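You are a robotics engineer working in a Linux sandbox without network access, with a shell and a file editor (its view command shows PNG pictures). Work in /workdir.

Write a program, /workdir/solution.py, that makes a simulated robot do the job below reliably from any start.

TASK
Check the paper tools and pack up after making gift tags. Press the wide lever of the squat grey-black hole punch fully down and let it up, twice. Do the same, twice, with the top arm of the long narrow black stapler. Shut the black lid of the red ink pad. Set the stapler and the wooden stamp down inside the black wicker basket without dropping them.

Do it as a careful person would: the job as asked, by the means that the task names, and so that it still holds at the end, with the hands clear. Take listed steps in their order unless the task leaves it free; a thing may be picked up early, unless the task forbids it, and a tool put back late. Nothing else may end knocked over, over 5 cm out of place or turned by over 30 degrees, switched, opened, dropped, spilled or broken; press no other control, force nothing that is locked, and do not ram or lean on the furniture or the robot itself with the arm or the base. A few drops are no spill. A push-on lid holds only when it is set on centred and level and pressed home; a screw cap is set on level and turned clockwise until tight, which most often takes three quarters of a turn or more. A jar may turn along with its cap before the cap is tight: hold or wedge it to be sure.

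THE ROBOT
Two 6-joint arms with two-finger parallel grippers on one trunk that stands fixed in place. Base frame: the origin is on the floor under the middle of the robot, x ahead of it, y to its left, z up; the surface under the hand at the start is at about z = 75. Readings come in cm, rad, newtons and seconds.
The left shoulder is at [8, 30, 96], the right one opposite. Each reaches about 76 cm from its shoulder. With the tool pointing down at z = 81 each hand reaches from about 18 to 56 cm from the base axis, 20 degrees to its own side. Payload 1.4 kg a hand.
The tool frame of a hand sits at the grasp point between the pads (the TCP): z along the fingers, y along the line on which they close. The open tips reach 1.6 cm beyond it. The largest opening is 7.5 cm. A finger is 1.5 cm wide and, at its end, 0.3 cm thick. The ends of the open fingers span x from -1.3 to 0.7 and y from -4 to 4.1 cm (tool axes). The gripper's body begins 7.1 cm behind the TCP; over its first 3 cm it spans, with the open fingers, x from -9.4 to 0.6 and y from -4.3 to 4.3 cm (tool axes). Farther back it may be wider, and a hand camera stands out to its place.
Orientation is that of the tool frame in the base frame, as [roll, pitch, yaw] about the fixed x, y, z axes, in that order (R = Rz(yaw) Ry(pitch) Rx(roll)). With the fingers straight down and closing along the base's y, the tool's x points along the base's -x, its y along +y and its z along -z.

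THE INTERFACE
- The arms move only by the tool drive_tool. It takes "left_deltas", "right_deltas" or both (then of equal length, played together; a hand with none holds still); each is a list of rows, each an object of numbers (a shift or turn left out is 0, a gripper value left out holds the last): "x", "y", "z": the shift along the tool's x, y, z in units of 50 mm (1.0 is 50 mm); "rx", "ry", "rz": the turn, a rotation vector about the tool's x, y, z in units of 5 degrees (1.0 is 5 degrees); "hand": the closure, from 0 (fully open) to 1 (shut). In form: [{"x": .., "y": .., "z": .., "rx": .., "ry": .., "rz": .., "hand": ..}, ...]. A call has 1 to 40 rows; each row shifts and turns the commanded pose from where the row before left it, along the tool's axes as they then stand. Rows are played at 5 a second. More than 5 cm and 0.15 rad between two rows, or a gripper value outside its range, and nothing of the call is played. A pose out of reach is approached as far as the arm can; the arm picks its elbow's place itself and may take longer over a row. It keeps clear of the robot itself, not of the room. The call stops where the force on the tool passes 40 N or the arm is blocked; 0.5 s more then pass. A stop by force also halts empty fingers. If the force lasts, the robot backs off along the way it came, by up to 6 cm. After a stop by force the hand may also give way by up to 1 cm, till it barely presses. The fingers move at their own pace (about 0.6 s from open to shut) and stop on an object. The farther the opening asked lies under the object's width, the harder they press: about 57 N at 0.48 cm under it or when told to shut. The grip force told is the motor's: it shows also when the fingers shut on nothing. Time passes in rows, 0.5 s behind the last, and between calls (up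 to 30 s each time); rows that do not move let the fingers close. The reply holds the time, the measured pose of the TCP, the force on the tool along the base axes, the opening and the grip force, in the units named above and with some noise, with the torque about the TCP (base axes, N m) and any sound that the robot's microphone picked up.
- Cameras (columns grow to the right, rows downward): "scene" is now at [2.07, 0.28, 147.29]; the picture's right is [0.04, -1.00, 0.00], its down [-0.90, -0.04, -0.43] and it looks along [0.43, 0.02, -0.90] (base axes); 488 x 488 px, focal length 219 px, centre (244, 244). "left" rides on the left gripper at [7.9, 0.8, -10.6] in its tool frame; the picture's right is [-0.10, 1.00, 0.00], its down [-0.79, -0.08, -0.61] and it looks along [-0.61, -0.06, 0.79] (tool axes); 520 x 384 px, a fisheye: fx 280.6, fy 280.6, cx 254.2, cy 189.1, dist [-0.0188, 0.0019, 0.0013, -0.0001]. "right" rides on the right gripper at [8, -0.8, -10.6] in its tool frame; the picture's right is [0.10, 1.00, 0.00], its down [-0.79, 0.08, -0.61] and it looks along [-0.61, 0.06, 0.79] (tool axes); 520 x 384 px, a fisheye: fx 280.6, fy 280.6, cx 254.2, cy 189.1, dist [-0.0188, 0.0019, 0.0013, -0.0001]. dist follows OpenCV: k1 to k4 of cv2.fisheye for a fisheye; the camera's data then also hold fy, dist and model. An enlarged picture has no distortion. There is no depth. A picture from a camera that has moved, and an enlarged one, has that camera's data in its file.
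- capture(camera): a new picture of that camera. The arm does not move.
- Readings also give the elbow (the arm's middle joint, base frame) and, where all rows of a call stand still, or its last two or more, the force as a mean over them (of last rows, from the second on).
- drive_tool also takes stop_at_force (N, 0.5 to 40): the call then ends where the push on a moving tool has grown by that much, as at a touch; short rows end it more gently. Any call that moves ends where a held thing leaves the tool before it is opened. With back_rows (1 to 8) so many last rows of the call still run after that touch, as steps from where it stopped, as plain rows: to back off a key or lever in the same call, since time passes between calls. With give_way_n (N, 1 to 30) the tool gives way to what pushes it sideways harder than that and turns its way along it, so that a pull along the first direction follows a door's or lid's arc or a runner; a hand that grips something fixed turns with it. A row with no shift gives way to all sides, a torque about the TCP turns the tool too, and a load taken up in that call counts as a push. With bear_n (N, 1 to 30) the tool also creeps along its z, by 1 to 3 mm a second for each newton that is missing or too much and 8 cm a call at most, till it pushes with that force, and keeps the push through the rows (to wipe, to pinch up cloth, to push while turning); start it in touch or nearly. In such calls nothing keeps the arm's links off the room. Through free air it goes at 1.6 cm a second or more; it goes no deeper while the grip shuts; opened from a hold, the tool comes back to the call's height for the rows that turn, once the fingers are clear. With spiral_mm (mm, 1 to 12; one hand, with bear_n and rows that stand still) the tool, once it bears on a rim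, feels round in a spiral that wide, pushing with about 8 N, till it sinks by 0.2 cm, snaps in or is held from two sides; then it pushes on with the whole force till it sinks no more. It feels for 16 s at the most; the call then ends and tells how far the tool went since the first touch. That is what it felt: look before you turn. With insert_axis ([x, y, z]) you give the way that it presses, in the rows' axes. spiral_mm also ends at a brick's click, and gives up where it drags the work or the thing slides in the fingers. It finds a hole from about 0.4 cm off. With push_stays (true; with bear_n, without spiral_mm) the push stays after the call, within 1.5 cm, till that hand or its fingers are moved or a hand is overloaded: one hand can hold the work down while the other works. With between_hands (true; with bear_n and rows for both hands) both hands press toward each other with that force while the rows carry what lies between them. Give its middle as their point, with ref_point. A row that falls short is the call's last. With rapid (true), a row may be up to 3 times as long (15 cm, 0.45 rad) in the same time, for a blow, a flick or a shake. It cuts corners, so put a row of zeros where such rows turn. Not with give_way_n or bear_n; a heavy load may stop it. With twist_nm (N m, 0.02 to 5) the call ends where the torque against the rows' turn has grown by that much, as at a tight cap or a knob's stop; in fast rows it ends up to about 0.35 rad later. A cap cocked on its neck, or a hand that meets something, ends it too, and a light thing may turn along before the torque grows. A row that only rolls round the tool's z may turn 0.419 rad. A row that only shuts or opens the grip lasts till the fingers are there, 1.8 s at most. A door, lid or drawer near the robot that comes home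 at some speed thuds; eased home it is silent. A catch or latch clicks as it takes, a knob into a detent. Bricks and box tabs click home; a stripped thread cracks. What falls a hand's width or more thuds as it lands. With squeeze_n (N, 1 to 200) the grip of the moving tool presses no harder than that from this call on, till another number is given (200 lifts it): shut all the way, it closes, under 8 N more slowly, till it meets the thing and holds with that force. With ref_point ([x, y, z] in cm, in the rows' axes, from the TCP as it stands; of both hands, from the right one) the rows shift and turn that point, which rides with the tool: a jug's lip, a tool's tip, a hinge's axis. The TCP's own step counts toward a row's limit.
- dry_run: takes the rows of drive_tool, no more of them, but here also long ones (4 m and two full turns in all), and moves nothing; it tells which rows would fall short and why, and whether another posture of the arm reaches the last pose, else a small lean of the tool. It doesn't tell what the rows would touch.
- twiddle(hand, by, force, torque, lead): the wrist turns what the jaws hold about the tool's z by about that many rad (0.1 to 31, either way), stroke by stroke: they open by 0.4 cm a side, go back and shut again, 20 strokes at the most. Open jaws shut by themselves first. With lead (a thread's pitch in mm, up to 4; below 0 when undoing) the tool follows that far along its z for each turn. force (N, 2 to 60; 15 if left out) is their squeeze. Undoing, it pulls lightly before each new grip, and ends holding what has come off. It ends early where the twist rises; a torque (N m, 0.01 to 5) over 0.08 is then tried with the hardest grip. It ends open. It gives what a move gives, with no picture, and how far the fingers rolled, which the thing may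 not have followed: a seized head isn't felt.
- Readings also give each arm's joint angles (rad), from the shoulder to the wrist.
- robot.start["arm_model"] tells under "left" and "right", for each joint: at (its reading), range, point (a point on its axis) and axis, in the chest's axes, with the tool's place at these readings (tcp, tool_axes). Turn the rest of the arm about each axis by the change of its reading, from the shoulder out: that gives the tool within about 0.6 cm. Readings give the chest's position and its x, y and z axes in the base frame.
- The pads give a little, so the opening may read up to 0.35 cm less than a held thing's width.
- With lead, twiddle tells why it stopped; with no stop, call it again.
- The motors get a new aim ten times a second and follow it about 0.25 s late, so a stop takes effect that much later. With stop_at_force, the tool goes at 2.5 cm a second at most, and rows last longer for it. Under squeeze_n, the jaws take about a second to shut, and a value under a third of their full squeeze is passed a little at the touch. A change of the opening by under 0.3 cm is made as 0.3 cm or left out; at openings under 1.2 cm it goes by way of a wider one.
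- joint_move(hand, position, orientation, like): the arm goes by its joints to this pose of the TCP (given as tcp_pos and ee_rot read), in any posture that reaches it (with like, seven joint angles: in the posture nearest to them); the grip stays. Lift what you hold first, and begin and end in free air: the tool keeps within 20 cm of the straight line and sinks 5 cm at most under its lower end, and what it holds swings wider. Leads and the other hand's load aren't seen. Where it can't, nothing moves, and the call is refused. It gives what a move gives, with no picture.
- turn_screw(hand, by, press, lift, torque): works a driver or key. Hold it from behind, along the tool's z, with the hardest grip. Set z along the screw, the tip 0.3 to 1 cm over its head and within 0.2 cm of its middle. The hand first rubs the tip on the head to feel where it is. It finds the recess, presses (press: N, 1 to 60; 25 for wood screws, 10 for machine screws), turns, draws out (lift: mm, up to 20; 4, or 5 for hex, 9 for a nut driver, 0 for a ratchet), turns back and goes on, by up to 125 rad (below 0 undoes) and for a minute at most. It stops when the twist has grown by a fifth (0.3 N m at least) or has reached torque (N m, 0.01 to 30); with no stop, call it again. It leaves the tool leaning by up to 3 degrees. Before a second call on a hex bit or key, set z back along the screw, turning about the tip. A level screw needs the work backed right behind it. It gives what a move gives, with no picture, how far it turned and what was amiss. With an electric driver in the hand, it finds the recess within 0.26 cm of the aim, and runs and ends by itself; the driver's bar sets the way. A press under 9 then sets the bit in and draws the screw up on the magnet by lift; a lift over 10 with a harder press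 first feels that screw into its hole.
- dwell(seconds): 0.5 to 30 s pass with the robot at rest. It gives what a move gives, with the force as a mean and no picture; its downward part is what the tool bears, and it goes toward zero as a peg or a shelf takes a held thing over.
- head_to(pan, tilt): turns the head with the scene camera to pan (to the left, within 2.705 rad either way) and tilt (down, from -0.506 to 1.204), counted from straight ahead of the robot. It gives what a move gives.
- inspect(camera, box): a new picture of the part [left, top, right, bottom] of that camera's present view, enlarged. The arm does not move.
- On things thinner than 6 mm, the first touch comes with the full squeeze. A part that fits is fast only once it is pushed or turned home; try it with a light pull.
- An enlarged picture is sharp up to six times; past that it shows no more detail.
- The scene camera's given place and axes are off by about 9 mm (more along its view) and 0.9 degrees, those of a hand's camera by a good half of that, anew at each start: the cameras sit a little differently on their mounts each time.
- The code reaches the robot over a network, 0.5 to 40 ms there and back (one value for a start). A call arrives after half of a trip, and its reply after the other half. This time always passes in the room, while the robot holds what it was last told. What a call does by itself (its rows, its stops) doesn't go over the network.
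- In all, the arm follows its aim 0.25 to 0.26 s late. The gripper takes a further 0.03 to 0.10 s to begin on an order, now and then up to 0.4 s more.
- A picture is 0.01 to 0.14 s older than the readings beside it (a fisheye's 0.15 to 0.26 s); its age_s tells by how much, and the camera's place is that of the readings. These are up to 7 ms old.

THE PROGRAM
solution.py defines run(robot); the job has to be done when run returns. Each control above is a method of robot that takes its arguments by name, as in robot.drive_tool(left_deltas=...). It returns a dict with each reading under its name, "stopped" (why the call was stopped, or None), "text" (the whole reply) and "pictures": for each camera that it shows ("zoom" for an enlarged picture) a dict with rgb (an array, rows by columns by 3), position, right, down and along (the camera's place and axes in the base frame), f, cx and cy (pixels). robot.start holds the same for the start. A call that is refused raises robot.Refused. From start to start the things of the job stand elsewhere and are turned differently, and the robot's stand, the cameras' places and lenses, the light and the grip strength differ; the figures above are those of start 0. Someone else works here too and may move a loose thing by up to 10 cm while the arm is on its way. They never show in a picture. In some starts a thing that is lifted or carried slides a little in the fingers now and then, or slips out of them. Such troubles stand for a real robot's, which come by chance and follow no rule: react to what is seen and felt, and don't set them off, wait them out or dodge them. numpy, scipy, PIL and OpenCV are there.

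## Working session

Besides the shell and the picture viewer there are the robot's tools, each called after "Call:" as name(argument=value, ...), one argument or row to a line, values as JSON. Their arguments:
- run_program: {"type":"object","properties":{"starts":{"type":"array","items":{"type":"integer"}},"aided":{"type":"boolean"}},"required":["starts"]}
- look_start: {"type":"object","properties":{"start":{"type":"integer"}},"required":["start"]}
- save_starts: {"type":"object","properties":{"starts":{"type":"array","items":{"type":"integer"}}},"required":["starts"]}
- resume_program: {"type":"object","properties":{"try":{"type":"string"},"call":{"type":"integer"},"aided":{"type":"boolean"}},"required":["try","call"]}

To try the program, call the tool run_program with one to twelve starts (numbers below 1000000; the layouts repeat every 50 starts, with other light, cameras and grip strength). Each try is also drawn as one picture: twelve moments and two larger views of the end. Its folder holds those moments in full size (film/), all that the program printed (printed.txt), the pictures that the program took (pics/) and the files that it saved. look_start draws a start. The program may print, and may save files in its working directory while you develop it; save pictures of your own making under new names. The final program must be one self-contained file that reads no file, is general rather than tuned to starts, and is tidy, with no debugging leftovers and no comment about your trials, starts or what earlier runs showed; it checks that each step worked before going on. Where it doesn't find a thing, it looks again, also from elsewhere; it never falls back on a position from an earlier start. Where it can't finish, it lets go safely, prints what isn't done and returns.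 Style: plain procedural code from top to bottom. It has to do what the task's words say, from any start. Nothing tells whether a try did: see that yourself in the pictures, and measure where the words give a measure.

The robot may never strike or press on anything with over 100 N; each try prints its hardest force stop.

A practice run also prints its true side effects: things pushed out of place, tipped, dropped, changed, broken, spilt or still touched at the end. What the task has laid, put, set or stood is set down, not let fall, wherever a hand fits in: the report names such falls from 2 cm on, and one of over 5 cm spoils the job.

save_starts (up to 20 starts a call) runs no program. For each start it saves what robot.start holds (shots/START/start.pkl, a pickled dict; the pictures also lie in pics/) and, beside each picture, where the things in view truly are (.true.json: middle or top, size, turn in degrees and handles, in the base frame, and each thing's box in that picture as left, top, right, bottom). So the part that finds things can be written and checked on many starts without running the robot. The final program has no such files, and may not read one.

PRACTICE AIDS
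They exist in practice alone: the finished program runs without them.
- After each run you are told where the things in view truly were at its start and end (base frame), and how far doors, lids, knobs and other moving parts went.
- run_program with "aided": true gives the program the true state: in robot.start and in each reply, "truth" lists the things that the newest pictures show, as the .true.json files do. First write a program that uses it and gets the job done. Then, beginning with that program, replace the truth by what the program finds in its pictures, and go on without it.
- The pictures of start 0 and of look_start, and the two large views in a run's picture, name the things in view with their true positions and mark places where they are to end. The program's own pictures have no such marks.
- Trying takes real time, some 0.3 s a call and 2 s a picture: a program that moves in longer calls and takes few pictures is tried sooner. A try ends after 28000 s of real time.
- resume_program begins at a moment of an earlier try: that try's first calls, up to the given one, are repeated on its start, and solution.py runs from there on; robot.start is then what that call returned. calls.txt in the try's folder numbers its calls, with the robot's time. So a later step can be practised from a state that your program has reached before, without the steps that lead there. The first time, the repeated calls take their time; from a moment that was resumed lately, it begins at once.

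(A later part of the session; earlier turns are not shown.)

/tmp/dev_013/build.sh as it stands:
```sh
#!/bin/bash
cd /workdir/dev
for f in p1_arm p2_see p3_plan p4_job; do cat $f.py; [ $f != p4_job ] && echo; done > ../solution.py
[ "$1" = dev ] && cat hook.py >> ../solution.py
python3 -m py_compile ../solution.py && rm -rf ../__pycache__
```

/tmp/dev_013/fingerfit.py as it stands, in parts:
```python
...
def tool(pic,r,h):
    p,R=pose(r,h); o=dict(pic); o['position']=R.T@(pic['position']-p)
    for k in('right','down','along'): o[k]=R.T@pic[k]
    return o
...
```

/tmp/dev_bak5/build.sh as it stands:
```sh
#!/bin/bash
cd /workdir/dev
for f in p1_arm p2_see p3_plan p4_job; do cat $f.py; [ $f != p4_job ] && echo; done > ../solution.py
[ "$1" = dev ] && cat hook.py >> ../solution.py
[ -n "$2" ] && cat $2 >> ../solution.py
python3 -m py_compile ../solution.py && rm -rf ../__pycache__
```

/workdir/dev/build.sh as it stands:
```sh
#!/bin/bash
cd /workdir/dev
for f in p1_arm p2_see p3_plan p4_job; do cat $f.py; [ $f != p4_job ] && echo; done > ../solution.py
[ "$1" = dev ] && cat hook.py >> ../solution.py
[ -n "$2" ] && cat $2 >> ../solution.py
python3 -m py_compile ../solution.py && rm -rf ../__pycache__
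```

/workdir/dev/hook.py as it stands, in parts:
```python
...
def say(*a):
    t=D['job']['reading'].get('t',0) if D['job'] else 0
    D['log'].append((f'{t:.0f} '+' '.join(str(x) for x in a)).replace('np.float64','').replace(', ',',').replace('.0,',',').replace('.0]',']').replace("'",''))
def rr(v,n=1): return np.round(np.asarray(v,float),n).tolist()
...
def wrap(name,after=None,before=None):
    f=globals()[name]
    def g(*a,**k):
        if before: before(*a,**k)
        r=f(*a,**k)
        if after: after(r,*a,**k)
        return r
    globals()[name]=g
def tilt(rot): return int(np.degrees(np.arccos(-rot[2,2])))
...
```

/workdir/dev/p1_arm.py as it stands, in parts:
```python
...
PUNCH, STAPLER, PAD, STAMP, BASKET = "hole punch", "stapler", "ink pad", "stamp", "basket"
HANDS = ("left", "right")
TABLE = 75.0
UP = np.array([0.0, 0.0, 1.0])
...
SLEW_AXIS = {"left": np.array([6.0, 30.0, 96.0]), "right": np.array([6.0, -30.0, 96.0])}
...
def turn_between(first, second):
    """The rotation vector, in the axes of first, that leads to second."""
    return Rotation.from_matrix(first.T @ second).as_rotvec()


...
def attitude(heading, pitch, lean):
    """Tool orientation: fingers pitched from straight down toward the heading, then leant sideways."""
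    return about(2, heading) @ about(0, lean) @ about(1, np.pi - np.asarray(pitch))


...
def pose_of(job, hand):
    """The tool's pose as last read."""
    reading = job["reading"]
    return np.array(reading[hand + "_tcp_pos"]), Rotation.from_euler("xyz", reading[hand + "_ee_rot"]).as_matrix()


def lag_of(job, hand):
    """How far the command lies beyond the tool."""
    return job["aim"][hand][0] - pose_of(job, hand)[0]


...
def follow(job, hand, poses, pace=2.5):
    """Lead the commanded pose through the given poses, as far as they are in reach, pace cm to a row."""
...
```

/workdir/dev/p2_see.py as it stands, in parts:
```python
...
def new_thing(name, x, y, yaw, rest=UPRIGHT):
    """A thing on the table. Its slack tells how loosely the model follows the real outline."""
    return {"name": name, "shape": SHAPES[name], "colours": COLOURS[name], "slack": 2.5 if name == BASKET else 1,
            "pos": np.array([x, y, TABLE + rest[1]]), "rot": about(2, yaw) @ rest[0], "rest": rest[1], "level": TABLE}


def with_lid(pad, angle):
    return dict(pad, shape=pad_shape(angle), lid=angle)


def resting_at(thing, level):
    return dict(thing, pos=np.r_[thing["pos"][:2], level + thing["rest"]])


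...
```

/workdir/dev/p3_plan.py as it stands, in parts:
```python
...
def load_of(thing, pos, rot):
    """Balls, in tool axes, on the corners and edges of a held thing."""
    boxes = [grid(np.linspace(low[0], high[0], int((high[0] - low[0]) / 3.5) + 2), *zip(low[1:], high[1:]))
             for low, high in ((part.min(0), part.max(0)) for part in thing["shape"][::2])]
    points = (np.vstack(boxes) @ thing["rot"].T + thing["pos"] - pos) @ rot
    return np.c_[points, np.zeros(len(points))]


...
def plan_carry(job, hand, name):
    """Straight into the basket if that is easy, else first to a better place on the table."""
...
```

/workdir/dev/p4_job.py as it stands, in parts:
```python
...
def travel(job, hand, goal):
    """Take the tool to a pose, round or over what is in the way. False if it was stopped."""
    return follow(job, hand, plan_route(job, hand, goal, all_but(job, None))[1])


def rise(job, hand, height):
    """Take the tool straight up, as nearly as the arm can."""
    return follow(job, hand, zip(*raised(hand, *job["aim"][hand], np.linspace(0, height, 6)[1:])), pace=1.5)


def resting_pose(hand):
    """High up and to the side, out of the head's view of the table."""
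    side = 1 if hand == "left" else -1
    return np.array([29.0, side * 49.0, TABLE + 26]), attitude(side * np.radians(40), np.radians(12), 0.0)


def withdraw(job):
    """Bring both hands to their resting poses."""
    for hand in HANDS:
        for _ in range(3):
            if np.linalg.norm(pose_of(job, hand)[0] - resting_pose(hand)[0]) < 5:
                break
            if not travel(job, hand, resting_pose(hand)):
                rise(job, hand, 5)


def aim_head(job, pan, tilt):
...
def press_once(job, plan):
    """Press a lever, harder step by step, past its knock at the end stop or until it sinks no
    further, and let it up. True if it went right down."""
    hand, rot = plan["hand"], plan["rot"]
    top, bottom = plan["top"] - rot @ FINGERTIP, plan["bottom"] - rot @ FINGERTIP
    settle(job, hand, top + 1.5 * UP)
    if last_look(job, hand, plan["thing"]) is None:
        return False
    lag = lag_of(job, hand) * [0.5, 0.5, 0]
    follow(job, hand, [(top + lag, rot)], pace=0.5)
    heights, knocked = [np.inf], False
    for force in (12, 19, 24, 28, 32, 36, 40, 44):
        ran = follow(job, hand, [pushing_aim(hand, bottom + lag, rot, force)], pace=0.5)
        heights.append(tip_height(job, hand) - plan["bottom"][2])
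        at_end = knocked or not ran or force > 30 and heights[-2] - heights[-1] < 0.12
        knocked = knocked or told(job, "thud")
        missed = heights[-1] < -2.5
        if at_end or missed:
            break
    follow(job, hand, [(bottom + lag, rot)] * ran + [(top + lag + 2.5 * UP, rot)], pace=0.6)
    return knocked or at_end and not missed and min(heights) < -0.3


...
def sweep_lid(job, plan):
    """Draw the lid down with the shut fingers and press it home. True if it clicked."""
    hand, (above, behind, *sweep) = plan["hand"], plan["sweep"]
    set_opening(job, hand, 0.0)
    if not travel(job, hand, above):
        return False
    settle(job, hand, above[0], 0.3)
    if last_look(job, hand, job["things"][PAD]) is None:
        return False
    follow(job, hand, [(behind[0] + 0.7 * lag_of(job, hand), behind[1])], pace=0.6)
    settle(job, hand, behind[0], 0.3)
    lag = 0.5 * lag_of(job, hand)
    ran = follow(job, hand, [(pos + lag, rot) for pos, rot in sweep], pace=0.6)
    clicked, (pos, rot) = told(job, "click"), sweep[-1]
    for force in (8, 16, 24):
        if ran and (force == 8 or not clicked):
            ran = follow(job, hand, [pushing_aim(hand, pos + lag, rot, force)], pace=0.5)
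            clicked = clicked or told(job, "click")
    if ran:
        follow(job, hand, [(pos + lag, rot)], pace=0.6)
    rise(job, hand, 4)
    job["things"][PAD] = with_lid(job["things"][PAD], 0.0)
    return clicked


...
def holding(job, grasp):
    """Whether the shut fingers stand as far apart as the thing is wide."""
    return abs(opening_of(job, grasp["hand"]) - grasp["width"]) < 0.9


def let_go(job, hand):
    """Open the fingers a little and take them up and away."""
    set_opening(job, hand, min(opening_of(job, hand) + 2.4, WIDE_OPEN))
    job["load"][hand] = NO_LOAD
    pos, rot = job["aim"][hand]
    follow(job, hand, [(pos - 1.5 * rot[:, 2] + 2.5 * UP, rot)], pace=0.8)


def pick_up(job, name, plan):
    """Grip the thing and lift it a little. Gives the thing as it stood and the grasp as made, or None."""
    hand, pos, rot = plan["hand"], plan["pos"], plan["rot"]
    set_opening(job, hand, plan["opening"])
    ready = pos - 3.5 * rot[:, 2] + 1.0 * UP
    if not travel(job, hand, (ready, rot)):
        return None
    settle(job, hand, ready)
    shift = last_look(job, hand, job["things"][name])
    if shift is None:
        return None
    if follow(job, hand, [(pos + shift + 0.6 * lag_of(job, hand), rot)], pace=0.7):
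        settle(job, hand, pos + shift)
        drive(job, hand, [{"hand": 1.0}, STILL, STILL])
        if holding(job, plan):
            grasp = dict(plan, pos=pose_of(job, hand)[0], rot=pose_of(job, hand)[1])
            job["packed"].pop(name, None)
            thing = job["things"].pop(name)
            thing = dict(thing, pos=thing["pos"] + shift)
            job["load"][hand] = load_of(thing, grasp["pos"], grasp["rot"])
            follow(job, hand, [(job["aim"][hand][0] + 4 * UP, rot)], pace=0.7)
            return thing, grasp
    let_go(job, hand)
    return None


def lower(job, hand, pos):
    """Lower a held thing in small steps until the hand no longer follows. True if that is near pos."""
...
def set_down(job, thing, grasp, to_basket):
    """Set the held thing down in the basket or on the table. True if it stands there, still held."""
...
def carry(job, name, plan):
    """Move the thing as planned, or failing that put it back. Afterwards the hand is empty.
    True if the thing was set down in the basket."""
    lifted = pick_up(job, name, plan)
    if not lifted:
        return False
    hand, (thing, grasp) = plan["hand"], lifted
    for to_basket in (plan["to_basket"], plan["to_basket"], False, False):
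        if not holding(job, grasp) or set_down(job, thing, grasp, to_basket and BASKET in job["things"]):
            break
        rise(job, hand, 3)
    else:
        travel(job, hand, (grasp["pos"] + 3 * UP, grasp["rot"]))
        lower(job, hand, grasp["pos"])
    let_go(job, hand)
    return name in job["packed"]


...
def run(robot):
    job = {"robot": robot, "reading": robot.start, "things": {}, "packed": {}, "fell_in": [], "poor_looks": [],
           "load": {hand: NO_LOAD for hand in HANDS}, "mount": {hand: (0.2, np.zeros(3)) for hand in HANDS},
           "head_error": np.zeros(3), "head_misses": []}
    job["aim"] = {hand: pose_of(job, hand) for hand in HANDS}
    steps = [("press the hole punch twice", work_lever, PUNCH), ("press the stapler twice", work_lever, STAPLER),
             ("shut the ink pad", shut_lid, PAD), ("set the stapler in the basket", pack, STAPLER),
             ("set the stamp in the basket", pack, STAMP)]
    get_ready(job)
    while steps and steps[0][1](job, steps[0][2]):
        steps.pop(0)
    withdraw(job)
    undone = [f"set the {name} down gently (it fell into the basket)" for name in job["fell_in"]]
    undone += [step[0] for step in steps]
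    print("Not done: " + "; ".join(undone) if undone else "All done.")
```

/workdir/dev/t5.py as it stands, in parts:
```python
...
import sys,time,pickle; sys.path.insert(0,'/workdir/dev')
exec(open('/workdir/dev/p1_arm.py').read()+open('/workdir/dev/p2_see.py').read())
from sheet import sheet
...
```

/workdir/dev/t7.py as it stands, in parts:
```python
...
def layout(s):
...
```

```bash
cd /workdir; grep -E ' press |SND|plan.*(punch|stapler \(.*,\))' runs/025_start76/log.txt runs/025_start64/log.txt | cut -d/ -f2- | sed 's/.log.txt//' | cut -c5-250; python3 - <<'E'
import glob,re,numpy as np
out=[]
for f in sorted(glob.glob('/workdir/runs/02[0-9]*/log.txt')+glob.glob('/workdir/runs/01[67]*/log.txt')):
    lags=[float(x) for l in open(f) if ' lower ' in l for x in re.findall(r'[\[,](-?[\d.]+)/[\d.]+/-?\d+N',l)]
    if lags: out.append((min(lags),f.split('/')[-2][1:].replace('start','')))
print(len(out),sorted(out)[:14],np.median([o[0] for o in out]))
E
sed -n 44,48p runs/025_start76/calls.txt | cut -c1-200
```

```text
start76:30 plan 22 hole punch (right,(0.1),8,)
start76:45   SND 33 thud
start76:54 press True 5.36 [6.00/14N/7.0,5.50/19N/11.6,5.12/23N/15.1,4.86/27N/16.0,4.41/29N/16.0] up -0.0 -0.0
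start76:72 press True 5.36 [5.99/14N/7.3,5.51/20N/11.6,5.12/23N/15.2,4.85/27N/16.0,4.41/30N/16.0,6.59/8N/2.3] up -0.0 -0.0
start76:92 plan 56 stapler (left,(1.9),23,)
start76:113 press True 4.71 [4.92/14N/4.9,4.14/19N/8.6,3.89/23N/9.0,3.75/26N/9.0,3.26/29N/9.0,5.76/8N/1.0] up -0.0 -0.0
start76:123   SND 78 thud
start76:133 press True 4.71 [4.12/18N/8.3,3.79/24N/9.0,3.57/29N/9.0] up -0.0 -0.0
start76:177   SND 100 click
start64:31 plan 22 hole punch (right,(0.1),8,)
start64:46   SND 33 thud
start64:54 press True 5.32 [5.85/14N/8.8,5.26/18N/14.1,5.01/23N/16.0,4.83/27N/16.0] up -0.0 -0.0
start64:65   SND 44 thud
start64:74 press True 5.32 [5.82/14N/9.2,5.19/18N/14.6,5.00/23N/16.0,4.82/26N/16.0] up -0.0 -0.0
start64:92 plan 52 stapler (right,(2.0),22,)
start64:108   SND 63 thud
start64:114 press True 4.05 [4.85/14N/4.9,4.18/20N/8.3,3.75/25N/9.0,5.70/8N/0.4] up -0.0 -0.0
start64:124   SND 73 thud
start64:130 press True 4.05 [4.30/20N/7.9,3.83/26N/9.0,5.75/8N/0.5] up -0.0 -0.0
start64:175   SND 94 click
57 [(-4.1, '25_76'), (-2.9, '17_25'), (-1.0, '24_3'), (-0.9, '17_13'), (-0.8, '22_28'), (-0.8, '22_3'), (-0.8, '23_28'), (-0.8, '25_64'), (-0.7, '21_17'), (-0.7, '22_13'), (-0.7, '22_17'), (-0.7, '23_1'), (-0.7, '24_17'), (-0.7, '25_72')] -0.5
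44 65.8 s drive_tool
45 67.1 s drive_tool
46 68.5 s drive_tool
47 69.8 s drive_tool
48 71.8 s drive_tool
```

```bash
cd /workdir; python3 - <<'E'
import glob,re,numpy as np,collections
N={16:collections.defaultdict(list),9:collections.defaultdict(list)}; top=[]
for f in sorted(glob.glob('/workdir/runs/02[045]*/log.txt')+glob.glob('/workdir/runs/01[3-7]*/log.txt')):
    s=int(f.split('start')[1].split('/')[0])
    for l in open(f):
        if ' press ' in l:
            m=re.findall(r'([\d.]+)/(-?\d+)N/(-?[\d.]+)',l)
            if not m: continue
            a=np.array(m,float); full=round(a[:,2].max())
            if full not in N: continue
            i=np.argmax(a[:,2]>=full-.05); p=a[:i]
            if len(p)>=2: N[full][s].append(np.polyval(np.polyfit(p[:,2],p[:,1],1),full))
            elif len(p)==1: N[full][s].append(min(a[i,1],p[0,1]+(full-p[0,2])*(1.15 if full==16 else 1.9)))
for k in N: print(k,sorted(round(float(np.mean(v))) for v in N[k].values() if v))
E
cat >> dev/hook.py <<'E'
def _lag(r,job,h,*a):
    p,R=pose_of(job,h); say('   lag',h[0],'r',int(np.linalg.norm((p-SLEW_AXIS[h])[:2])),'z',int(p[2]-TABLE),'tilt',tilt(R),'L' if len(job['load'][h]) else '-',rr(lag_of(job,h)),int(np.degrees(np.linalg.norm(turn_between(R,job['aim'][h][1])))))
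wrap('travel',_lag)
E
dev/build.sh dev
```

```text
16 [15, 15, 15, 15, 16, 16, 16, 17, 17, 17, 18, 18, 18, 18, 19, 19, 19, 19, 20, 20, 20, 21, 21, 21, 22, 22, 22, 22, 23, 23, 24, 24, 24, 24, 24, 24, 25, 25]
9 [17, 17, 18, 18, 18, 19, 19, 19, 19, 19, 19, 20, 20, 20, 20, 20, 20, 20, 20, 20, 20, 21, 21, 21, 21, 21, 21, 21, 21, 21, 21, 22, 22, 22, 22, 22, 22, 23]
```

Call:
run_program(
  starts=[76,25],
  aided=true,
)

```text
start 76: the program ran to its end; ended at 497 s after 232 calls; force stops 0; side effects: none; picture: runs/026_start76/film.png
truly, at the start (base frame, cm): hole punch lever middle [48.0, -15.0, 80.8], turned to -0.0 degrees (shut 0.0, open 16.0); stapler arm middle [53.3, 1.7, 79.1], turned to -0.0 degrees (shut 0.0, open 9.0); ink pad lid middle [66.9, -19.0, 79.4], turned to 100.0 degrees (shut 0.0, open 180.0); stapler middle [53.3, 1.8, 76.6], turned -74.0 degrees; boo basket middle [60.0, 25.0, 84.6], turned 0.0 degrees; boo stamp middle [68.3, 4.5, 78.6], turned 88.0 degrees; hole punch middle [47.0, -15.0, 76.9], turned 90.0 degrees; ink pad middle [62.0, -19.0, 75.7], turned -90.0 degrees; pouch of peanut butter cups middle [75.5, -37.5, 84.7], turned -112.0 degrees; wooden gift tag middle [50.0, 65.0, 75.2], turned -90.0 degrees; halloween tumbler middle [73.5, -56.5, 83.6], turned -80.0 degrees; tumbler lid middle [73.5, -56.5, 92.0], turned -80.0 degrees
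truly, at the end (base frame, cm): hole punch lever middle [48.0, -15.0, 80.8], turned to -0.0 degrees (shut 0.0, open 16.0); stapler arm middle [65.3, 26.7, 79.7], turned to -0.0 degrees (shut 0.0, open 9.0); ink pad lid middle [61.9, -19.0, 76.7], turned to -0.0 degrees (shut 0.0, open 180.0); stapler middle [65.5, 26.7, 77.2], turned -178.0 degrees; boo basket middle [60.2, 25.0, 84.6], turned 0.0 degrees; boo stamp middle [53.7, 29.4, 79.2], turned -43.0 degrees; wooden gift tag middle [50.0, 65.0, 75.2], turned -90.0 degrees
truly, parts that move: hole punch lever turns from 0 (shut) to 16 (open) degrees: -0 at the start, -0 to 16 on the way, -0 at the end; stapler arm turns from 0 (shut) to 9 (open) degrees: -0 at the start, -0 to 9 on the way, -0 at the end; ink pad lid turns from 0 (shut) to 180 (open) degrees: 100 at the start, -0 to 100 on the way, -0 at the end; bath bomb box flap turns from 0 (shut) to 150 (open) degrees: 0 at the start, 0 to 0 on the way, 0 at the end
All done.

start 25: the program ran to its end; ended at 328 s after 166 calls; force stops 0; side effects: none; picture: runs/026_start25/film.png
truly, at the start (base frame, cm): hole punch lever middle [43.0, -20.0, 80.8], turned to -0.0 degrees (shut 0.0, open 16.0); stapler arm middle [39.7, -4.2, 79.1], turned to -0.0 degrees (shut 0.0, open 9.0); ink pad lid middle [61.9, -24.0, 79.4], turned to 100.0 degrees (shut 0.0, open 180.0); stapler middle [39.7, -4.1, 76.6], turned -102.0 degrees; boo basket middle [55.0, 20.0, 84.6], turned 0.0 degrees; boo stamp middle [63.3, -3.7, 78.6], turned 37.0 degrees; hole punch middle [42.0, -20.0, 76.9], turned 90.0 degrees; ink pad middle [57.0, -24.0, 75.7], turned -90.0 degrees; wooden gift tag middle [45.0, 60.0, 75.2], turned -90.0 degrees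; pouch of peanut butter cups middle [70.5, -42.5, 84.7], turned -112.0 degrees; wooden gift tag middle [65.0, 60.0, 75.2], turned -90.0 degrees; tumbler lid middle [68.5, -61.5, 92.0], turned -80.0 degrees; halloween tumbler middle [68.5, -61.5, 83.6], turned -80.0 degrees
truly, at the end (base frame, cm): hole punch lever middle [43.0, -20.0, 80.8], turned to -0.0 degrees (shut 0.0, open 16.0); stapler arm middle [51.1, 20.2, 79.7], turned to -0.0 degrees (shut 0.0, open 9.0); ink pad lid middle [56.9, -24.0, 76.7], turned to -0.0 degrees (shut 0.0, open 180.0); stapler middle [51.0, 20.1, 77.2], turned 19.0 degrees; boo basket middle [55.0, 20.0, 84.6], turned 0.0 degrees; boo stamp middle [65.5, 24.0, 79.2], turned 95.0 degrees; wooden gift tag middle [45.0, 60.0, 75.2], turned -90.0 degrees; hole punch middle [42.0, -20.0, 76.9], turned 90.0 degrees; tumbler lid middle [68.5, -61.5, 92.0], turned -80.0 degrees; ink pad middle [56.9, -24.0, 75.7], turned -90.0 degrees
truly, parts that move: hole punch lever turns from 0 (shut) to 16 (open) degrees: -0 at the start, -0 to 16 on the way, -0 at the end; stapler arm turns from 0 (shut) to 9 (open) degrees: -0 at the start, -0 to 9 on the way, -0 at the end; ink pad lid turns from 0 (shut) to 180 (open) degrees: 100 at the start, -0 to 100 on the way, -0 at the end; bath bomb box flap turns from 0 (shut) to 150 (open) degrees: 0 at the start, 0 to 0 on the way, 0 at the end
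All done.
```

```bash
cd /workdir; for s in 76 25; do echo == $s; grep -E ' lag |STOP' runs/026_start$s/log.txt | awk '{$1="";$2="";print}' | sed 's/tilt /t/; s/r /r/; s/z /z/' | cut -c1-44 | paste -sd'|' | sed 's/  */ /g'; done; grep -E 'lower' runs/026_*/log.txt | cut -c10-170
```

```text
== 76
 rr 40 z13 t8 - [-0.1,0,-0.6] 0| rr 46 z11 t8 - [-0.1,-0.3,-0.8] 0| rr 29 z26 t12 - [-0,0.2,-0.1] 0| l r49 z13 t23 - [-0.1,0.1,-0.5] 0| l r51 z10 t23 - [-0.2,0.1,-1] 1| l r30 z25 t11 - [-0.3,-0.2,0.2] 0| rr 54 z8 t45 - [-0.1,0.1,-0.8] 0| rr 62 z10 t45 - [-0,0.2,-1.2] 1| rr 29 z25 t12 - [-0,0,0.2] 0| rr 50 z12 t39 - [-0.1,0.1,-0.7] 1| rr 56 z8 t36 - [-0.1,-0.2,-1.3] 1| rr 50 z5 t35 L [0.7,-0,0.3] 1| rr 29 z25 t12 - [0.2,0.1,0.4] 0| l r43 z11 t35 - [-0.1,0.1,-0.5] 0| l r48 z7 t35 - [-0.2,0.3,-0.6] 0| l r57 z20 t35 L [0.7,-0.1,1.8] 3| l r57 z6 t33 L [0.7,0.1,0.6] 2| l r30 z25 t12 - [-0.4,-0.3,0.4] 0| l r64 z6 t60 - [-0.3,0.2,-1] 0| l r64 z8 t60 - [-0.1,0.4,-0.8] 1| l r45 z7 t60 L [-0.1,-0.1,0.3] 1| l r30 z25 t11 - [-0.2,-0.2,0.3] 0| l r46 z12 t10 - [-0.1,-0.1,-0.3] 0| l r47 z10 t10 - [-0.1,0.3,-0.6] 1| l r46 z24 t14 L [-0,0.2,-0.6] 1| l r47 z9 t10 L [-0.2,0.1,-0.5] 0| l r30 z25 t11 - [-0.2,-0.1,0.3] 0
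== 25
 rr 35 z13 t8 - [-0.2,0.2,-0.5] 0| rr 40 z11 t8 - [-0.2,-0.1,-0.6] 0| rr 30 z25 t12 - [-0.3,0.1,0.1] 0| l r45 z11 t8 - [-0.2,0.1,-0.7] 1| l r45 z9 t8 - [-0.1,0.1,0] 0| l r29 z25 t11 - [0.1,0.1,0.1] 0| rr 49 z8 t35 - [-0.1,0,-0.7] 0| rr 57 z12 t35 - [-0.1,-0.3,-1.1] 1| rr 29 z25 t11 - [-0.1,-0,0.1] 0| l r44 z11 t4 - [-0.2,0.3,-0.8] 1| l r47 z9 t4 - [0.2,0.1,-0.4] 0| l r45 z23 t13 L [0.3,-0.1,0.2] 0| l r45 z7 t5 L [-0,-0.1,0.3] 0| l r29 z25 t11 - [-0.2,0.2,0.3] 0| l r60 z8 t50 - [-0.3,0.2,-0.8] 0| l r63 z9 t50 - [-0.3,0.1,-0.9] 0| l r59 z24 t55 L [-0,0.3,-0.7] 1| l r58 z9 t51 L [0,0,-0.6] 0| l r30 z25 t12 - [-0.3,-0.1,0.1] 0
start25/log.txt:245    lower True [0.6,-0,0.6] [1.0/6.0/5N/0.6,1.6/5.8/6N/0.6,1.9/5.3/7N/0.6,2.7/5.3/9N/0.6,3.5/5.3/13N/0.6,1.3/5.6/3N/0.6]
start25/log.txt:316    lower True [0.7,-0,-0.3] [0.7/6.9/0N/1.9,0.6/6.1/2N/1.1,0.9/5.5/2N/0.6,1.6/5.5/3N/0.6,2.4/5.4/4N/0.6,0.8/5.5/1N/0.6]
start76/log.txt:261    lower True [0.5,0.3,0.3] [-0.2/4.3/-0N/0.4,0.2/3.9/1N/0.0,0.7/3.6/4N/0.0,1.3/3.4/5N/0.0,2.1/3.3/7N/0.0,0.7/3.4/0N/0.0]
start76/log.txt:329    lower True [0.8,-0,-0.2] [-0.5/4.9/0N/1.7,-0.5/4.2/1N/1.0,-0.2/3.7/-0N/0.6,0.5/3.5/2N/0.6,1.2/3.5/4N/0.6,0.4/3.5/3N/0.6]
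start76/log.txt:410    lower True [0.7,-0.5,0.4] [0.2/7.1/2N/1.4,0.2/6.2/1N/0.5,0.4/5.7/2N/0.0,1.2/5.6/4N/0.0,1.9/5.6/7N/0.0,0.7/5.7/0N/0.0]
start76/log.txt:485    lower True [0.4,0.1,0.4] [0.3/8.9/0N/3.2,0.4/6.8/2N/1.1,0.7/6.3/1N/0.6,1.5/6.3/5N/0.6,2.3/6.2/8N/0.6,0.7/6.3/2N/0.6]
```

```bash
cd /workdir; grep -l 'STOP' runs/01[67]*/log.txt runs/02*/log.txt | tr '\n' ' '; grep -E 'STOP|lower|plan' runs/017_start25/log.txt | cut -c1-120; python3 - <<'E'
def edit(p,pairs):
    s=open(p).read()
    for a,b in pairs:
        assert s.count(a)==1,(p,s.count(a),a); s=s.replace(a,b)
    open(p,'w').write(s)
edit('dev/p4_job.py',[
('''def resting_pose(hand):''','''def regain_aim(job, hand):
    """A stop leaves the command known only roughly; in free air it lies close to the tool."""
    if np.linalg.norm(lag_of(job, hand)) > 1:
        job["aim"][hand] = pose_of(job, hand)


def back_off(job, hand):
    """Lift the tool clear of what it touches."""
    rise(job, hand, 4)
    regain_aim(job, hand)


def resting_pose(hand):'''),
('''            if not travel(job, hand, resting_pose(hand)):
                rise(job, hand, 5)
''','''            if not travel(job, hand, resting_pose(hand)):
                back_off(job, hand)
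        regain_aim(job, hand)
'''),
('''    follow(job, hand, [(bottom + lag, rot)] * ran + [(top + lag + 2.5 * UP, rot)], pace=0.6)
''','''    if ran:
        follow(job, hand, [(bottom + lag, rot)], pace=0.6)
    else:
        back_off(job, hand)
    follow(job, hand, [(top + lag + 2.5 * UP, rot)], pace=0.6)
'''),
('''    rise(job, hand, 4)
    job["things"][PAD]''','''    back_off(job, hand)
    job["things"][PAD]'''),
('''        rise(job, hand, 3)
    else:''','''        back_off(job, hand)
    else:'''),
])
E
cat > dev/inj_block.py <<'E'

# deaf to the knock, so that presses run on until the arm is blocked
_told=told
def told(job,words): return words!='thud' and _told(job,words)
E
dev/build.sh dev inj_block.py
```

```text
runs/017_start25/log.txt runs/025_start64/log.txt runs/025_start76/log.txt 37 plan 28 hole punch (right,(0.1),8,)
101 plan 66 stapler (left,(0.4),7,)
138   STOP 92 stopped in row 4 (left hand): the arm was blocked (hand on something outside); the commanded pose is now t
166 plan 108 ink pad (right,(4.4),35,)
221 plan 137 stapler (left,(7.6),4,True)
256    lower True [0.2,0.1,0.4] [-2.7/6.5/-2N/1.4,-2.9/7.0/-2N/1.9,-2.1/5.6/1N/0.5,-1.4/5.5/4N/0.6,-0.9/5.2/6N/0.6,-0.9/
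311 plan 192 stamp (left,(5.4),50,True)
348    lower True [1,-0.1,-0.8] [-2.2/6.6/1N/2.0,-2.3/5.7/1N/1.1,-2.0/5.2/1N/0.6,-1.3/5.1/2N/0.6,-0.5/5.1/3N/0.6,-0.5/5.
```

Call:
run_program(
  starts=[76,64,51],
  aided=true,
)

```text
start 76: the program ran to its end; ended at 401 s after 203 calls; force stops 0; side effects: none; picture: runs/027_start76/film.png
truly, at the start (base frame, cm): hole punch lever middle [48.0, -15.0, 80.8], turned to -0.0 degrees (shut 0.0, open 16.0); stapler arm middle [53.3, 1.7, 79.1], turned to -0.0 degrees (shut 0.0, open 9.0); ink pad lid middle [66.9, -19.0, 79.4], turned to 100.0 degrees (shut 0.0, open 180.0); stapler middle [53.3, 1.8, 76.6], turned -74.0 degrees; boo basket middle [60.0, 25.0, 84.6], turned 0.0 degrees; boo stamp middle [68.3, 4.5, 78.6], turned 88.0 degrees; hole punch middle [47.0, -15.0, 76.9], turned 90.0 degrees; ink pad middle [62.0, -19.0, 75.7], turned -90.0 degrees; pouch of peanut butter cups middle [75.5, -37.5, 84.7], turned -112.0 degrees; wooden gift tag middle [50.0, 65.0, 75.2], turned -90.0 degrees; halloween tumbler middle [73.5, -56.5, 83.6], turned -80.0 degrees; tumbler lid middle [73.5, -56.5, 92.0], turned -80.0 degrees
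truly, at the end (base frame, cm): hole punch lever middle [48.1, -15.0, 80.8], turned to -0.0 degrees (shut 0.0, open 16.0); stapler arm middle [61.7, 25.3, 79.7], turned to -0.0 degrees (shut 0.0, open 9.0); ink pad lid middle [61.9, -19.1, 76.7], turned to -0.0 degrees (shut 0.0, open 180.0); stapler middle [61.5, 25.3, 77.2], turned -13.0 degrees; boo basket middle [60.0, 25.0, 84.6], turned 0.0 degrees; boo stamp middle [71.0, 29.3, 79.2], turned 118.0 degrees; wooden gift tag middle [50.0, 65.0, 75.2], turned -90.0 degrees
truly, parts that move: hole punch lever turns from 0 (shut) to 16 (open) degrees: -0 at the start, -0 to 16 on the way, -0 at the end; stapler arm turns from 0 (shut) to 9 (open) degrees: -0 at the start, -0 to 9 on the way, -0 at the end; ink pad lid turns from 0 (shut) to 180 (open) degrees: 100 at the start, -0 to 100 on the way, -0 at the end; bath bomb box flap turns from 0 (shut) to 150 (open) degrees: 0 at the start, 0 to 0 on the way, 0 at the end
All done.

start 64: the program ran to its end; ended at 323 s after 166 calls; force stops 0; side effects: none; picture: runs/027_start64/film.png
truly, at the start (base frame, cm): hole punch lever middle [48.0, -15.0, 80.8], turned to -0.0 degrees (shut 0.0, open 16.0); stapler arm middle [50.7, -2.1, 79.1], turned to -0.0 degrees (shut 0.0, open 9.0); ink pad lid middle [66.9, -19.0, 79.4], turned to 100.0 degrees (shut 0.0, open 180.0); stapler middle [50.8, -2.1, 76.6], turned 174.0 degrees; boo basket middle [57.4, 32.0, 84.6], turned 82.0 degrees; boo stamp middle [69.8, 5.5, 78.6], turned 46.0 degrees; hole punch middle [47.0, -15.0, 76.9], turned 90.0 degrees; ink pad middle [62.0, -19.0, 75.7], turned -90.0 degrees; pouch of peanut butter cups middle [75.5, -37.5, 84.7], turned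 -112.0 degrees; wooden gift tag middle [50.0, 65.0, 75.2], turned -90.0 degrees; tumbler lid middle [73.5, -56.5, 92.0], turned -80.0 degrees; halloween tumbler middle [73.5, -56.5, 83.6], turned -80.0 degrees
truly, at the end (base frame, cm): hole punch lever middle [48.0, -15.0, 80.8], turned to -0.0 degrees (shut 0.0, open 16.0); stapler arm middle [55.6, 36.0, 79.7], turned to -0.0 degrees (shut 0.0, open 9.0); ink pad lid middle [61.9, -19.1, 76.7], turned to -0.0 degrees (shut 0.0, open 180.0); stapler middle [55.6, 36.1, 77.2], turned -96.0 degrees; boo basket middle [57.4, 32.0, 84.6], turned 82.0 degrees; boo stamp middle [64.5, 33.3, 79.2], turned 77.0 degrees; wooden gift tag middle [50.0, 65.0, 75.2], turned -90.0 degrees
truly, parts that move: hole punch lever turns from 0 (shut) to 16 (open) degrees: -0 at the start, -0 to 16 on the way, -0 at the end; stapler arm turns from 0 (shut) to 9 (open) degrees: -0 at the start, -0 to 9 on the way, -0 at the end; ink pad lid turns from 0 (shut) to 180 (open) degrees: 100 at the start, -0 to 100 on the way, -0 at the end; bath bomb box flap turns from 0 (shut) to 150 (open) degrees: 0 at the start, 0 to 0 on the way, 0 at the end
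All done.

start 51: the program ran to its end; ended at 554 s after 255 calls; force stops 0; side effects: none; picture: runs/027_start51/film.png
truly, at the start (base frame, cm): hole punch lever middle [48.0, -10.0, 80.8], turned to -0.0 degrees (shut 0.0, open 16.0); stapler arm middle [57.8, 8.6, 79.1], turned to -0.0 degrees (shut 0.0, open 9.0); ink pad lid middle [66.9, -14.0, 79.4], turned to 100.0 degrees (shut 0.0, open 180.0); stapler middle [57.7, 8.6, 76.6], turned 20.0 degrees; boo basket middle [54.1, 39.1, 84.6], turned 69.0 degrees; boo stamp middle [70.1, -1.7, 78.6], turned 71.0 degrees; hole punch middle [47.0, -10.0, 76.9], turned 90.0 degrees; ink pad middle [62.0, -14.0, 75.7], turned -90.0 degrees; pouch of peanut butter cups middle [75.5, -32.5, 84.7], turned -112.0 degrees; tumbler lid middle [73.5, -51.5, 92.0], turned -80.0 degrees; halloween tumbler middle [73.5, -51.5, 83.6], turned -80.0 degrees; straw middle [65.8, -60.0, 75.4], turned -87.0 degrees
truly, at the end (base frame, cm): hole punch lever middle [48.0, -10.0, 80.8], turned to -0.0 degrees (shut 0.0, open 16.0); stapler arm middle [54.2, 44.0, 79.7], turned to -0.0 degrees (shut 0.0, open 9.0); ink pad lid middle [61.8, -14.1, 76.7], turned to -0.0 degrees (shut 0.0, open 180.0); stapler middle [54.1, 43.9, 77.2], turned 65.0 degrees; boo basket middle [54.4, 39.3, 84.6], turned 69.0 degrees; boo stamp middle [54.8, 30.5, 79.2], turned -35.0 degrees; wooden gift tag middle [50.0, 70.0, 75.2], turned -90.0 degrees
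truly, parts that move: hole punch lever turns from 0 (shut) to 16 (open) degrees: -0 at the start, -0 to 16 on the way, -0 at the end; stapler arm turns from 0 (shut) to 9 (open) degrees: -0 at the start, -0 to 9 on the way, -0 at the end; ink pad lid turns from 0 (shut) to 180 (open) degrees: 100 at the start, -0 to 100 on the way, -0 at the end; bath bomb box flap turns from 0 (shut) to 150 (open) degrees: 0 at the start, 0 to 0 on the way, 0 at the end
All done.
```

```bash
cd /workdir; for s in 76 64 51; do echo == $s; grep -E ' press |STOP|MOVED|False [0-9w]|plan.*None' runs/027_start$s/log.txt | sed -E 's/stopped in row.*arm was blocked.*/blocked/; s/\[[^]]*,([^],]*,[^],]*)\] up/[..\1] up/' | cut -c1-110; grep ' lag ' runs/027_start$s/log.txt | grep -oE '\[.*' | awk -F'[],[ ]+' '{printf "%s/%s ",$4,$5}'; echo; done
```

```text
== 76
48   STOP 35 blocked
52 press True 5.34 [..4.42/29N/16.0,6.60/7N/2.1] up -0.0 -0.0
66   STOP 48 blocked
70 press True 5.34 [..4.45/27N/16.0,6.60/8N/2.3] up -0.0 -0.0
108   STOP 71 blocked
113 press True 4.62 [..3.76/26N/9.0,5.72/9N/1.2] up -0.0 -0.0
126   STOP 83 blocked
131 press True 4.62 [..3.76/26N/9.0,5.75/7N/1.3] up -0.0 -0.0
-0.7/0 -0.8/0 0/0 -0.1/0 -0.4/0 0.6/0 -0.5/0 -0.7/0 -0.2/1 -1.8/2 -2/2 0.9/2 -0.1/1 -0.2/1 -0.4/0 3.3/5 0.9/1 0.4/0 -0.5/0 -0.6/1 -0.1/0 -0/0 0.4/0 
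== 64
49   STOP 35 blocked
53 press True 5.31 [..4.35/30N/16.0,6.63/8N/2.3] up -0.0 -0.0
68   STOP 49 blocked
72 press True 5.31 [..4.36/29N/16.0,6.65/7N/2.6] up -0.0 -0.0
108   STOP 67 blocked
112 press True 4.08 [..3.76/24N/9.0,5.75/5N/0.3] up -0.0 -0.0
126   STOP 78 blocked
130 press True 4.08 [..3.73/24N/9.0,5.74/6N/0.4] up -0.0 -0.0
-0.7/0 -0.8/0 -0.1/0 -0.4/0 -0.5/0 -0.1/0 -0.4/0 -0.8/0 -0.1/0 -0/0 -0.2/0 1.1/1 0.6/0 0.3/0 -0.3/0 1.1/0 -0.5/0 1.3/1 0/0 0.4/0 
== 51
53   STOP 40 blocked
58 press True 6.39 [..4.80/27N/16.0,6.72/6N/5.4] up -0.0 -0.0
71   STOP 51 blocked
76 press True 6.39 [..4.66/28N/16.0,6.70/5N/5.7] up -0.0 -0.0
118   STOP 77 blocked
123 press True 4.66 [..3.54/26N/9.0,5.65/7N/0.9] up -0.0 -0.0
138   STOP 90 blocked
142 press True 4.66 [..3.55/26N/9.0,5.49/8N/1.9] up -0.0 -0.0
257   MOVED boo basket [54.2,39.1,84.6] 69.0 -> [54.4,39.3,84.6] 69.0 tilt 0 call 143
-0.6/0 0.6/1 0.2/0 -0/0 -0.4/0 0.8/1 -1/1 0.2/0 0/0 1.7/1 -0.1/0 -0.2/0 -0.1/0 -0.5/0 0.8/1 0.6/1 0.2/0 -2.4/1 -2.3/2 -2.4/1 -2.1/1 0.4/1 -2.1/2 -2.6/2 -2.6/2 0.4/0 0.5/1 -0.2/0 -0.3/1 0.1/0 -0.1/0 0.3/1 
```

```bash
cd /workdir; awk '$1>275' runs/027_start51/log.txt | grep -v -E 'insp|locate' | cut -c1-110 | head -24; python3 - <<'E'
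def edit(p,pairs):
    s=open(p).read()
    for a,b in pairs:
        assert s.count(a)==1,(p,s.count(a),a); s=s.replace(a,b)
    open(p,'w').write(s)
edit('dev/p1_arm.py',[
('''            job["aim"][hand] = pose_of(job, hand)
            return False
''','''            job["aim"][hand] = pose_of(job, hand)
            job["were_stopped"].add(hand)
            return False
'''),
])
edit('dev/p4_job.py',[
('''    if np.linalg.norm(lag_of(job, hand)) > 1:
''','''    if hand in job["were_stopped"]:
'''),
('''        regain_aim(job, hand)


def aim_head''','''        regain_aim(job, hand)
    job["were_stopped"].clear()


def aim_head'''),
('''"head_error": np.zeros(3), "head_misses": []}''','''"head_error": np.zeros(3), "head_misses": [], "were_stopped": set()}'''),
])
E
```

```text
300    lag r r 67 z 9 tilt 59 - [-0.5,-0.3,-2.4] 1
300 sight 155 right stamp[-1,1]-3 z 2.0 0.84 mount 0.51
313    lag r r 65 z 11 tilt 61 - [-0.5,-0.4,-2.3] 2
314 sight 159 right stamp[-1,1.2]4 z 2.2 0.85 mount 0.54
314 plan 159 stamp (right,(11.6),60,False)
326    lag r r 67 z 12 tilt 62 - [-0.2,-0.4,-2.4] 1
330 check 166 True stamp[-1,1.2]4 [0.1,-0.3,-0]
339 pick 172 stamp True w 2.72 [69.7,-1.6,80.7] 3
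339 down 172 False False F [1,0,-3] w 2.72 None [77,84.5] 3 -0.0
341 down 173 False False F [-2,-1,-2] w 2.72 None [81.5,89] 2 -0.0
343 down 174 False False F [-11,-6,-1] w 2.72 None [87.1,94.4] 1 -0.0
345 down 175 False False F [15,8,0] w 2.72 None [89.7,97.3] 4 -0.0
349    lag r r 70 z 11 tilt 63 L [-0.4,-0.2,-2.1] 1
359    lower True [0.4,0.3,0] [2.0/9.0/2N/2.2,1.8/7.9/2N/1.1,2.1/7.4/2N/0.6,2.2/6.8/5N/0.0,3.0/6.8/4N/0.0,1.0/
373    lag r r 29 z 25 tilt 12 - [-0.2,-0,0.4] 1
373 inbasket 190 None
404    lag r r 66 z 9 tilt 64 - [-0.5,-0.4,-2.1] 2
405 sight 197 right stamp[-0.7,0.8]2 z 2.4 0.84 mount 0.54
424    lag r r 65 z 10 tilt 64 - [-0.5,-0.3,-2.6] 2
424 sight 201 right stamp[-1.2,0.9]5 z 2.5 0.84 mount 0.54
424 plan 201 stamp (right,(12.2),60,False)
443    lag r r 68 z 12 tilt 62 - [-0.5,-0.4,-2.6] 2
447 check 208 True stamp[-1.2,0.9]5 [0.1,-0.1,-0.1]
456 pick 214 stamp True w 2.72 [70.1,-1.3,80.2] 3
```

```bash
cd /workdir; python3 - <<'E'
def edit(p,pairs):
    s=open(p).read()
    for a,b in pairs:
        assert s.count(a)==1,(p,s.count(a),a); s=s.replace(a,b)
    open(p,'w').write(s)
edit('dev/p4_job.py',[
('''            grasp = dict(plan, pos=pose_of(job, hand)[0], rot=pose_of(job, hand)[1])
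            job["packed"].pop(name, None)
            thing = job["things"].pop(name)
            thing = dict(thing, pos=thing["pos"] + shift)
            job["load"][hand] = load_of(thing, grasp["pos"], grasp["rot"])
            follow(job, hand, [(job["aim"][hand][0] + 4 * UP, rot)], pace=0.7)
            return thing, grasp
    let_go(job, hand)
    return None
''','''            job["packed"].pop(name, None)
            job["load"][hand] = load_of(job["things"].pop(name), pos, rot)
            follow(job, hand, [(job["aim"][hand][0] + 4 * UP, rot)], pace=0.7)
            return True
    let_go(job, hand)
    return False
'''),
('''    """Grip the thing and lift it a little. Gives the thing as it stood and the grasp as made, or None."""''',
 '''    """Grip the thing and lift it a little. False if it was no longer there or the fingers missed it."""'''),
('''    if not travel(job, hand, (ready, rot)):
        return None''','''    if not travel(job, hand, (ready, rot)):
        return False'''),
('''    if shift is None:
        return None
''','''    if shift is None:
        return False
'''),
('''    lifted = pick_up(job, name, plan)
    if not lifted:
        return False
    hand, (thing, grasp) = plan["hand"], lifted
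    for to_basket in (plan["to_basket"], plan["to_basket"], False, False):
        if not holding(job, grasp) or set_down(job, thing, grasp, to_basket and BASKET in job["things"]):''',
'''    hand, thing = plan["hand"], job["things"][name]
    if not pick_up(job, name, plan):
        return False
    for to_basket in (plan["to_basket"], plan["to_basket"], False, False):
        if not holding(job, plan) or set_down(job, thing, plan, to_basket and BASKET in job["things"]):'''),
('''        travel(job, hand, (grasp["pos"] + 3 * UP, grasp["rot"]))
        lower(job, hand, grasp["pos"])''','''        travel(job, hand, (plan["pos"] + 3 * UP, plan["rot"]))
        lower(job, hand, plan["pos"])'''),
])
E
cat > dev/t21.py <<'E'
exec(open('/workdir/dev/t7.py').read().split("if __name__")[0])
from multiprocessing import Pool
def one(a):
    x,y,z=a; job,T=layout(6); job['clutter'][:]=20
    job['aim']={h:(np.array([29.,49*s,101]),attitude(s*.7,.2,0.)) for h,s in(('left',1),('right',-1))}
    del job['things'][STAPLER]; job['things'][PAD]=with_lid(job['things'][PAD],0.)
    job['things'][STAMP]=resting_at(new_thing(STAMP,x,y,0),TABLE+z)
    P=[plan_carry(job,h,STAMP) for h in HANDS]
    return f"({x},{y},+{z}):"+'/'.join(f"{p['cost']:.0f}" for p in P)
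with Pool(2) as p: print(' '.join(p.map(one,[(x,y,z) for y in(0,6,-6) for x in(71,73,75,77) for z in(0,2.2)])))
E
export OMP_NUM_THREADS=1 OPENBLAS_NUM_THREADS=1; python3 dev/t21.py; dev/build.sh dev
```

```text
(71,0,+0):6/13 (71,0,+2.2):6/13 (73,0,+0):13/17 (73,0,+2.2):12/17 (75,0,+0):29/26 (75,0,+2.2):23/24 (77,0,+0):inf/inf (77,0,+2.2):inf/inf (71,6,+0):4/20 (71,6,+2.2):4/20 (73,6,+0):5/inf (73,6,+2.2):5/inf (75,6,+0):12/inf (75,6,+2.2):12/inf (77,6,+0):31/inf (77,6,+2.2):24/inf (71,-6,+0):16/12 (71,-6,+2.2):16/11 (73,-6,+0):inf/13 (73,-6,+2.2):inf/12 (75,-6,+0):inf/17 (75,-6,+2.2):inf/16 (77,-6,+0):inf/23 (77,-6,+2.2):inf/23
```

Call:
run_program(
  starts=[51,53],
  aided=true,
)

```text
start 51: the program ran to its end; ended at 473 s after 224 calls; force stops 0; side effects: none; picture: runs/028_start51/film.png
truly, at the start (base frame, cm): hole punch lever middle [48.0, -10.0, 80.8], turned to -0.0 degrees (shut 0.0, open 16.0); stapler arm middle [57.8, 8.6, 79.1], turned to -0.0 degrees (shut 0.0, open 9.0); ink pad lid middle [66.9, -14.0, 79.4], turned to 100.0 degrees (shut 0.0, open 180.0); stapler middle [57.7, 8.6, 76.6], turned 20.0 degrees; boo basket middle [54.1, 39.1, 84.6], turned 69.0 degrees; boo stamp middle [70.1, -1.7, 78.6], turned 71.0 degrees; hole punch middle [47.0, -10.0, 76.9], turned 90.0 degrees; ink pad middle [62.0, -14.0, 75.7], turned -90.0 degrees; pouch of peanut butter cups middle [75.5, -32.5, 84.7], turned -112.0 degrees; tumbler lid middle [73.5, -51.5, 92.0], turned -80.0 degrees; halloween tumbler middle [73.5, -51.5, 83.6], turned -80.0 degrees; straw middle [65.8, -60.0, 75.4], turned -87.0 degrees
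truly, at the end (base frame, cm): hole punch lever middle [48.0, -10.0, 80.8], turned to -0.0 degrees (shut 0.0, open 16.0); stapler arm middle [55.9, 43.1, 79.7], turned to -0.0 degrees (shut 0.0, open 9.0); ink pad lid middle [61.8, -14.0, 76.7], turned to -0.0 degrees (shut 0.0, open 180.0); stapler middle [55.8, 42.9, 77.2], turned 69.0 degrees; boo basket middle [54.2, 39.2, 84.6], turned 69.0 degrees; boo stamp middle [53.1, 31.4, 79.2], turned -19.0 degrees; wooden gift tag middle [50.0, 70.0, 75.2], turned -90.0 degrees
truly, parts that move: hole punch lever turns from 0 (shut) to 16 (open) degrees: -0 at the start, -0 to 16 on the way, -0 at the end; stapler arm turns from 0 (shut) to 9 (open) degrees: -0 at the start, -0 to 9 on the way, -0 at the end; ink pad lid turns from 0 (shut) to 180 (open) degrees: 100 at the start, -0 to 100 on the way, -0 at the end; bath bomb box flap turns from 0 (shut) to 150 (open) degrees: 0 at the start, 0 to 0 on the way, 0 at the end
All done.

start 53: the program ran to its end; ended at 387 s after 197 calls; force stops 0; side effects: none; picture: runs/028_start53/film.png
truly, at the start (base frame, cm): hole punch lever middle [48.0, -30.0, 80.8], turned to -0.0 degrees (shut 0.0, open 16.0); stapler arm middle [49.5, -17.7, 79.1], turned to -0.0 degrees (shut 0.0, open 9.0); ink pad lid middle [66.9, -34.0, 79.4], turned to 100.0 degrees (shut 0.0, open 180.0); stapler middle [49.4, -17.6, 76.6], turned -29.0 degrees; boo basket middle [54.3, 23.1, 84.6], turned 165.0 degrees; boo stamp middle [65.1, -20.0, 78.6], turned -59.0 degrees; hole punch middle [47.0, -30.0, 76.9], turned 90.0 degrees; ink pad middle [62.0, -34.0, 75.7], turned -90.0 degrees; wooden gift tag middle [50.0, 50.0, 75.2], turned -90.0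 degrees; pouch of peanut butter cups middle [75.5, -52.5, 84.7], turned -112.0 degrees
truly, at the end (base frame, cm): hole punch lever middle [48.0, -30.0, 80.8], turned to -0.0 degrees (shut 0.0, open 16.0); stapler arm middle [60.3, 22.3, 79.7], turned to -0.0 degrees (shut 0.0, open 9.0); ink pad lid middle [61.7, -33.9, 76.7], turned to -0.0 degrees (shut 0.0, open 180.0); stapler middle [60.1, 22.3, 77.2], turned 1.0 degrees; boo basket middle [55.2, 22.9, 84.6], turned 166.0 degrees; boo stamp middle [49.5, 29.6, 79.2], turned -15.0 degrees; wooden gift tag middle [50.0, 50.0, 75.2], turned -90.0 degrees; hole punch middle [47.0, -30.0, 76.9], turned 90.0 degrees; ink pad middle [61.7, -33.9, 75.7], turned -90.0 degrees
truly, parts that move: hole punch lever turns from 0 (shut) to 16 (open) degrees: -0 at the start, -0 to 16 on the way, -0 at the end; stapler arm turns from 0 (shut) to 9 (open) degrees: -0 at the start, -0 to 9 on the way, -0 at the end; ink pad lid turns from 0 (shut) to 180 (open) degrees: 100 at the start, -0 to 100 on the way, -0 at the end; bath bomb box flap turns from 0 (shut) to 150 (open) degrees: 0 at the start, 0 to 0 on the way, 0 at the end
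All done.
```

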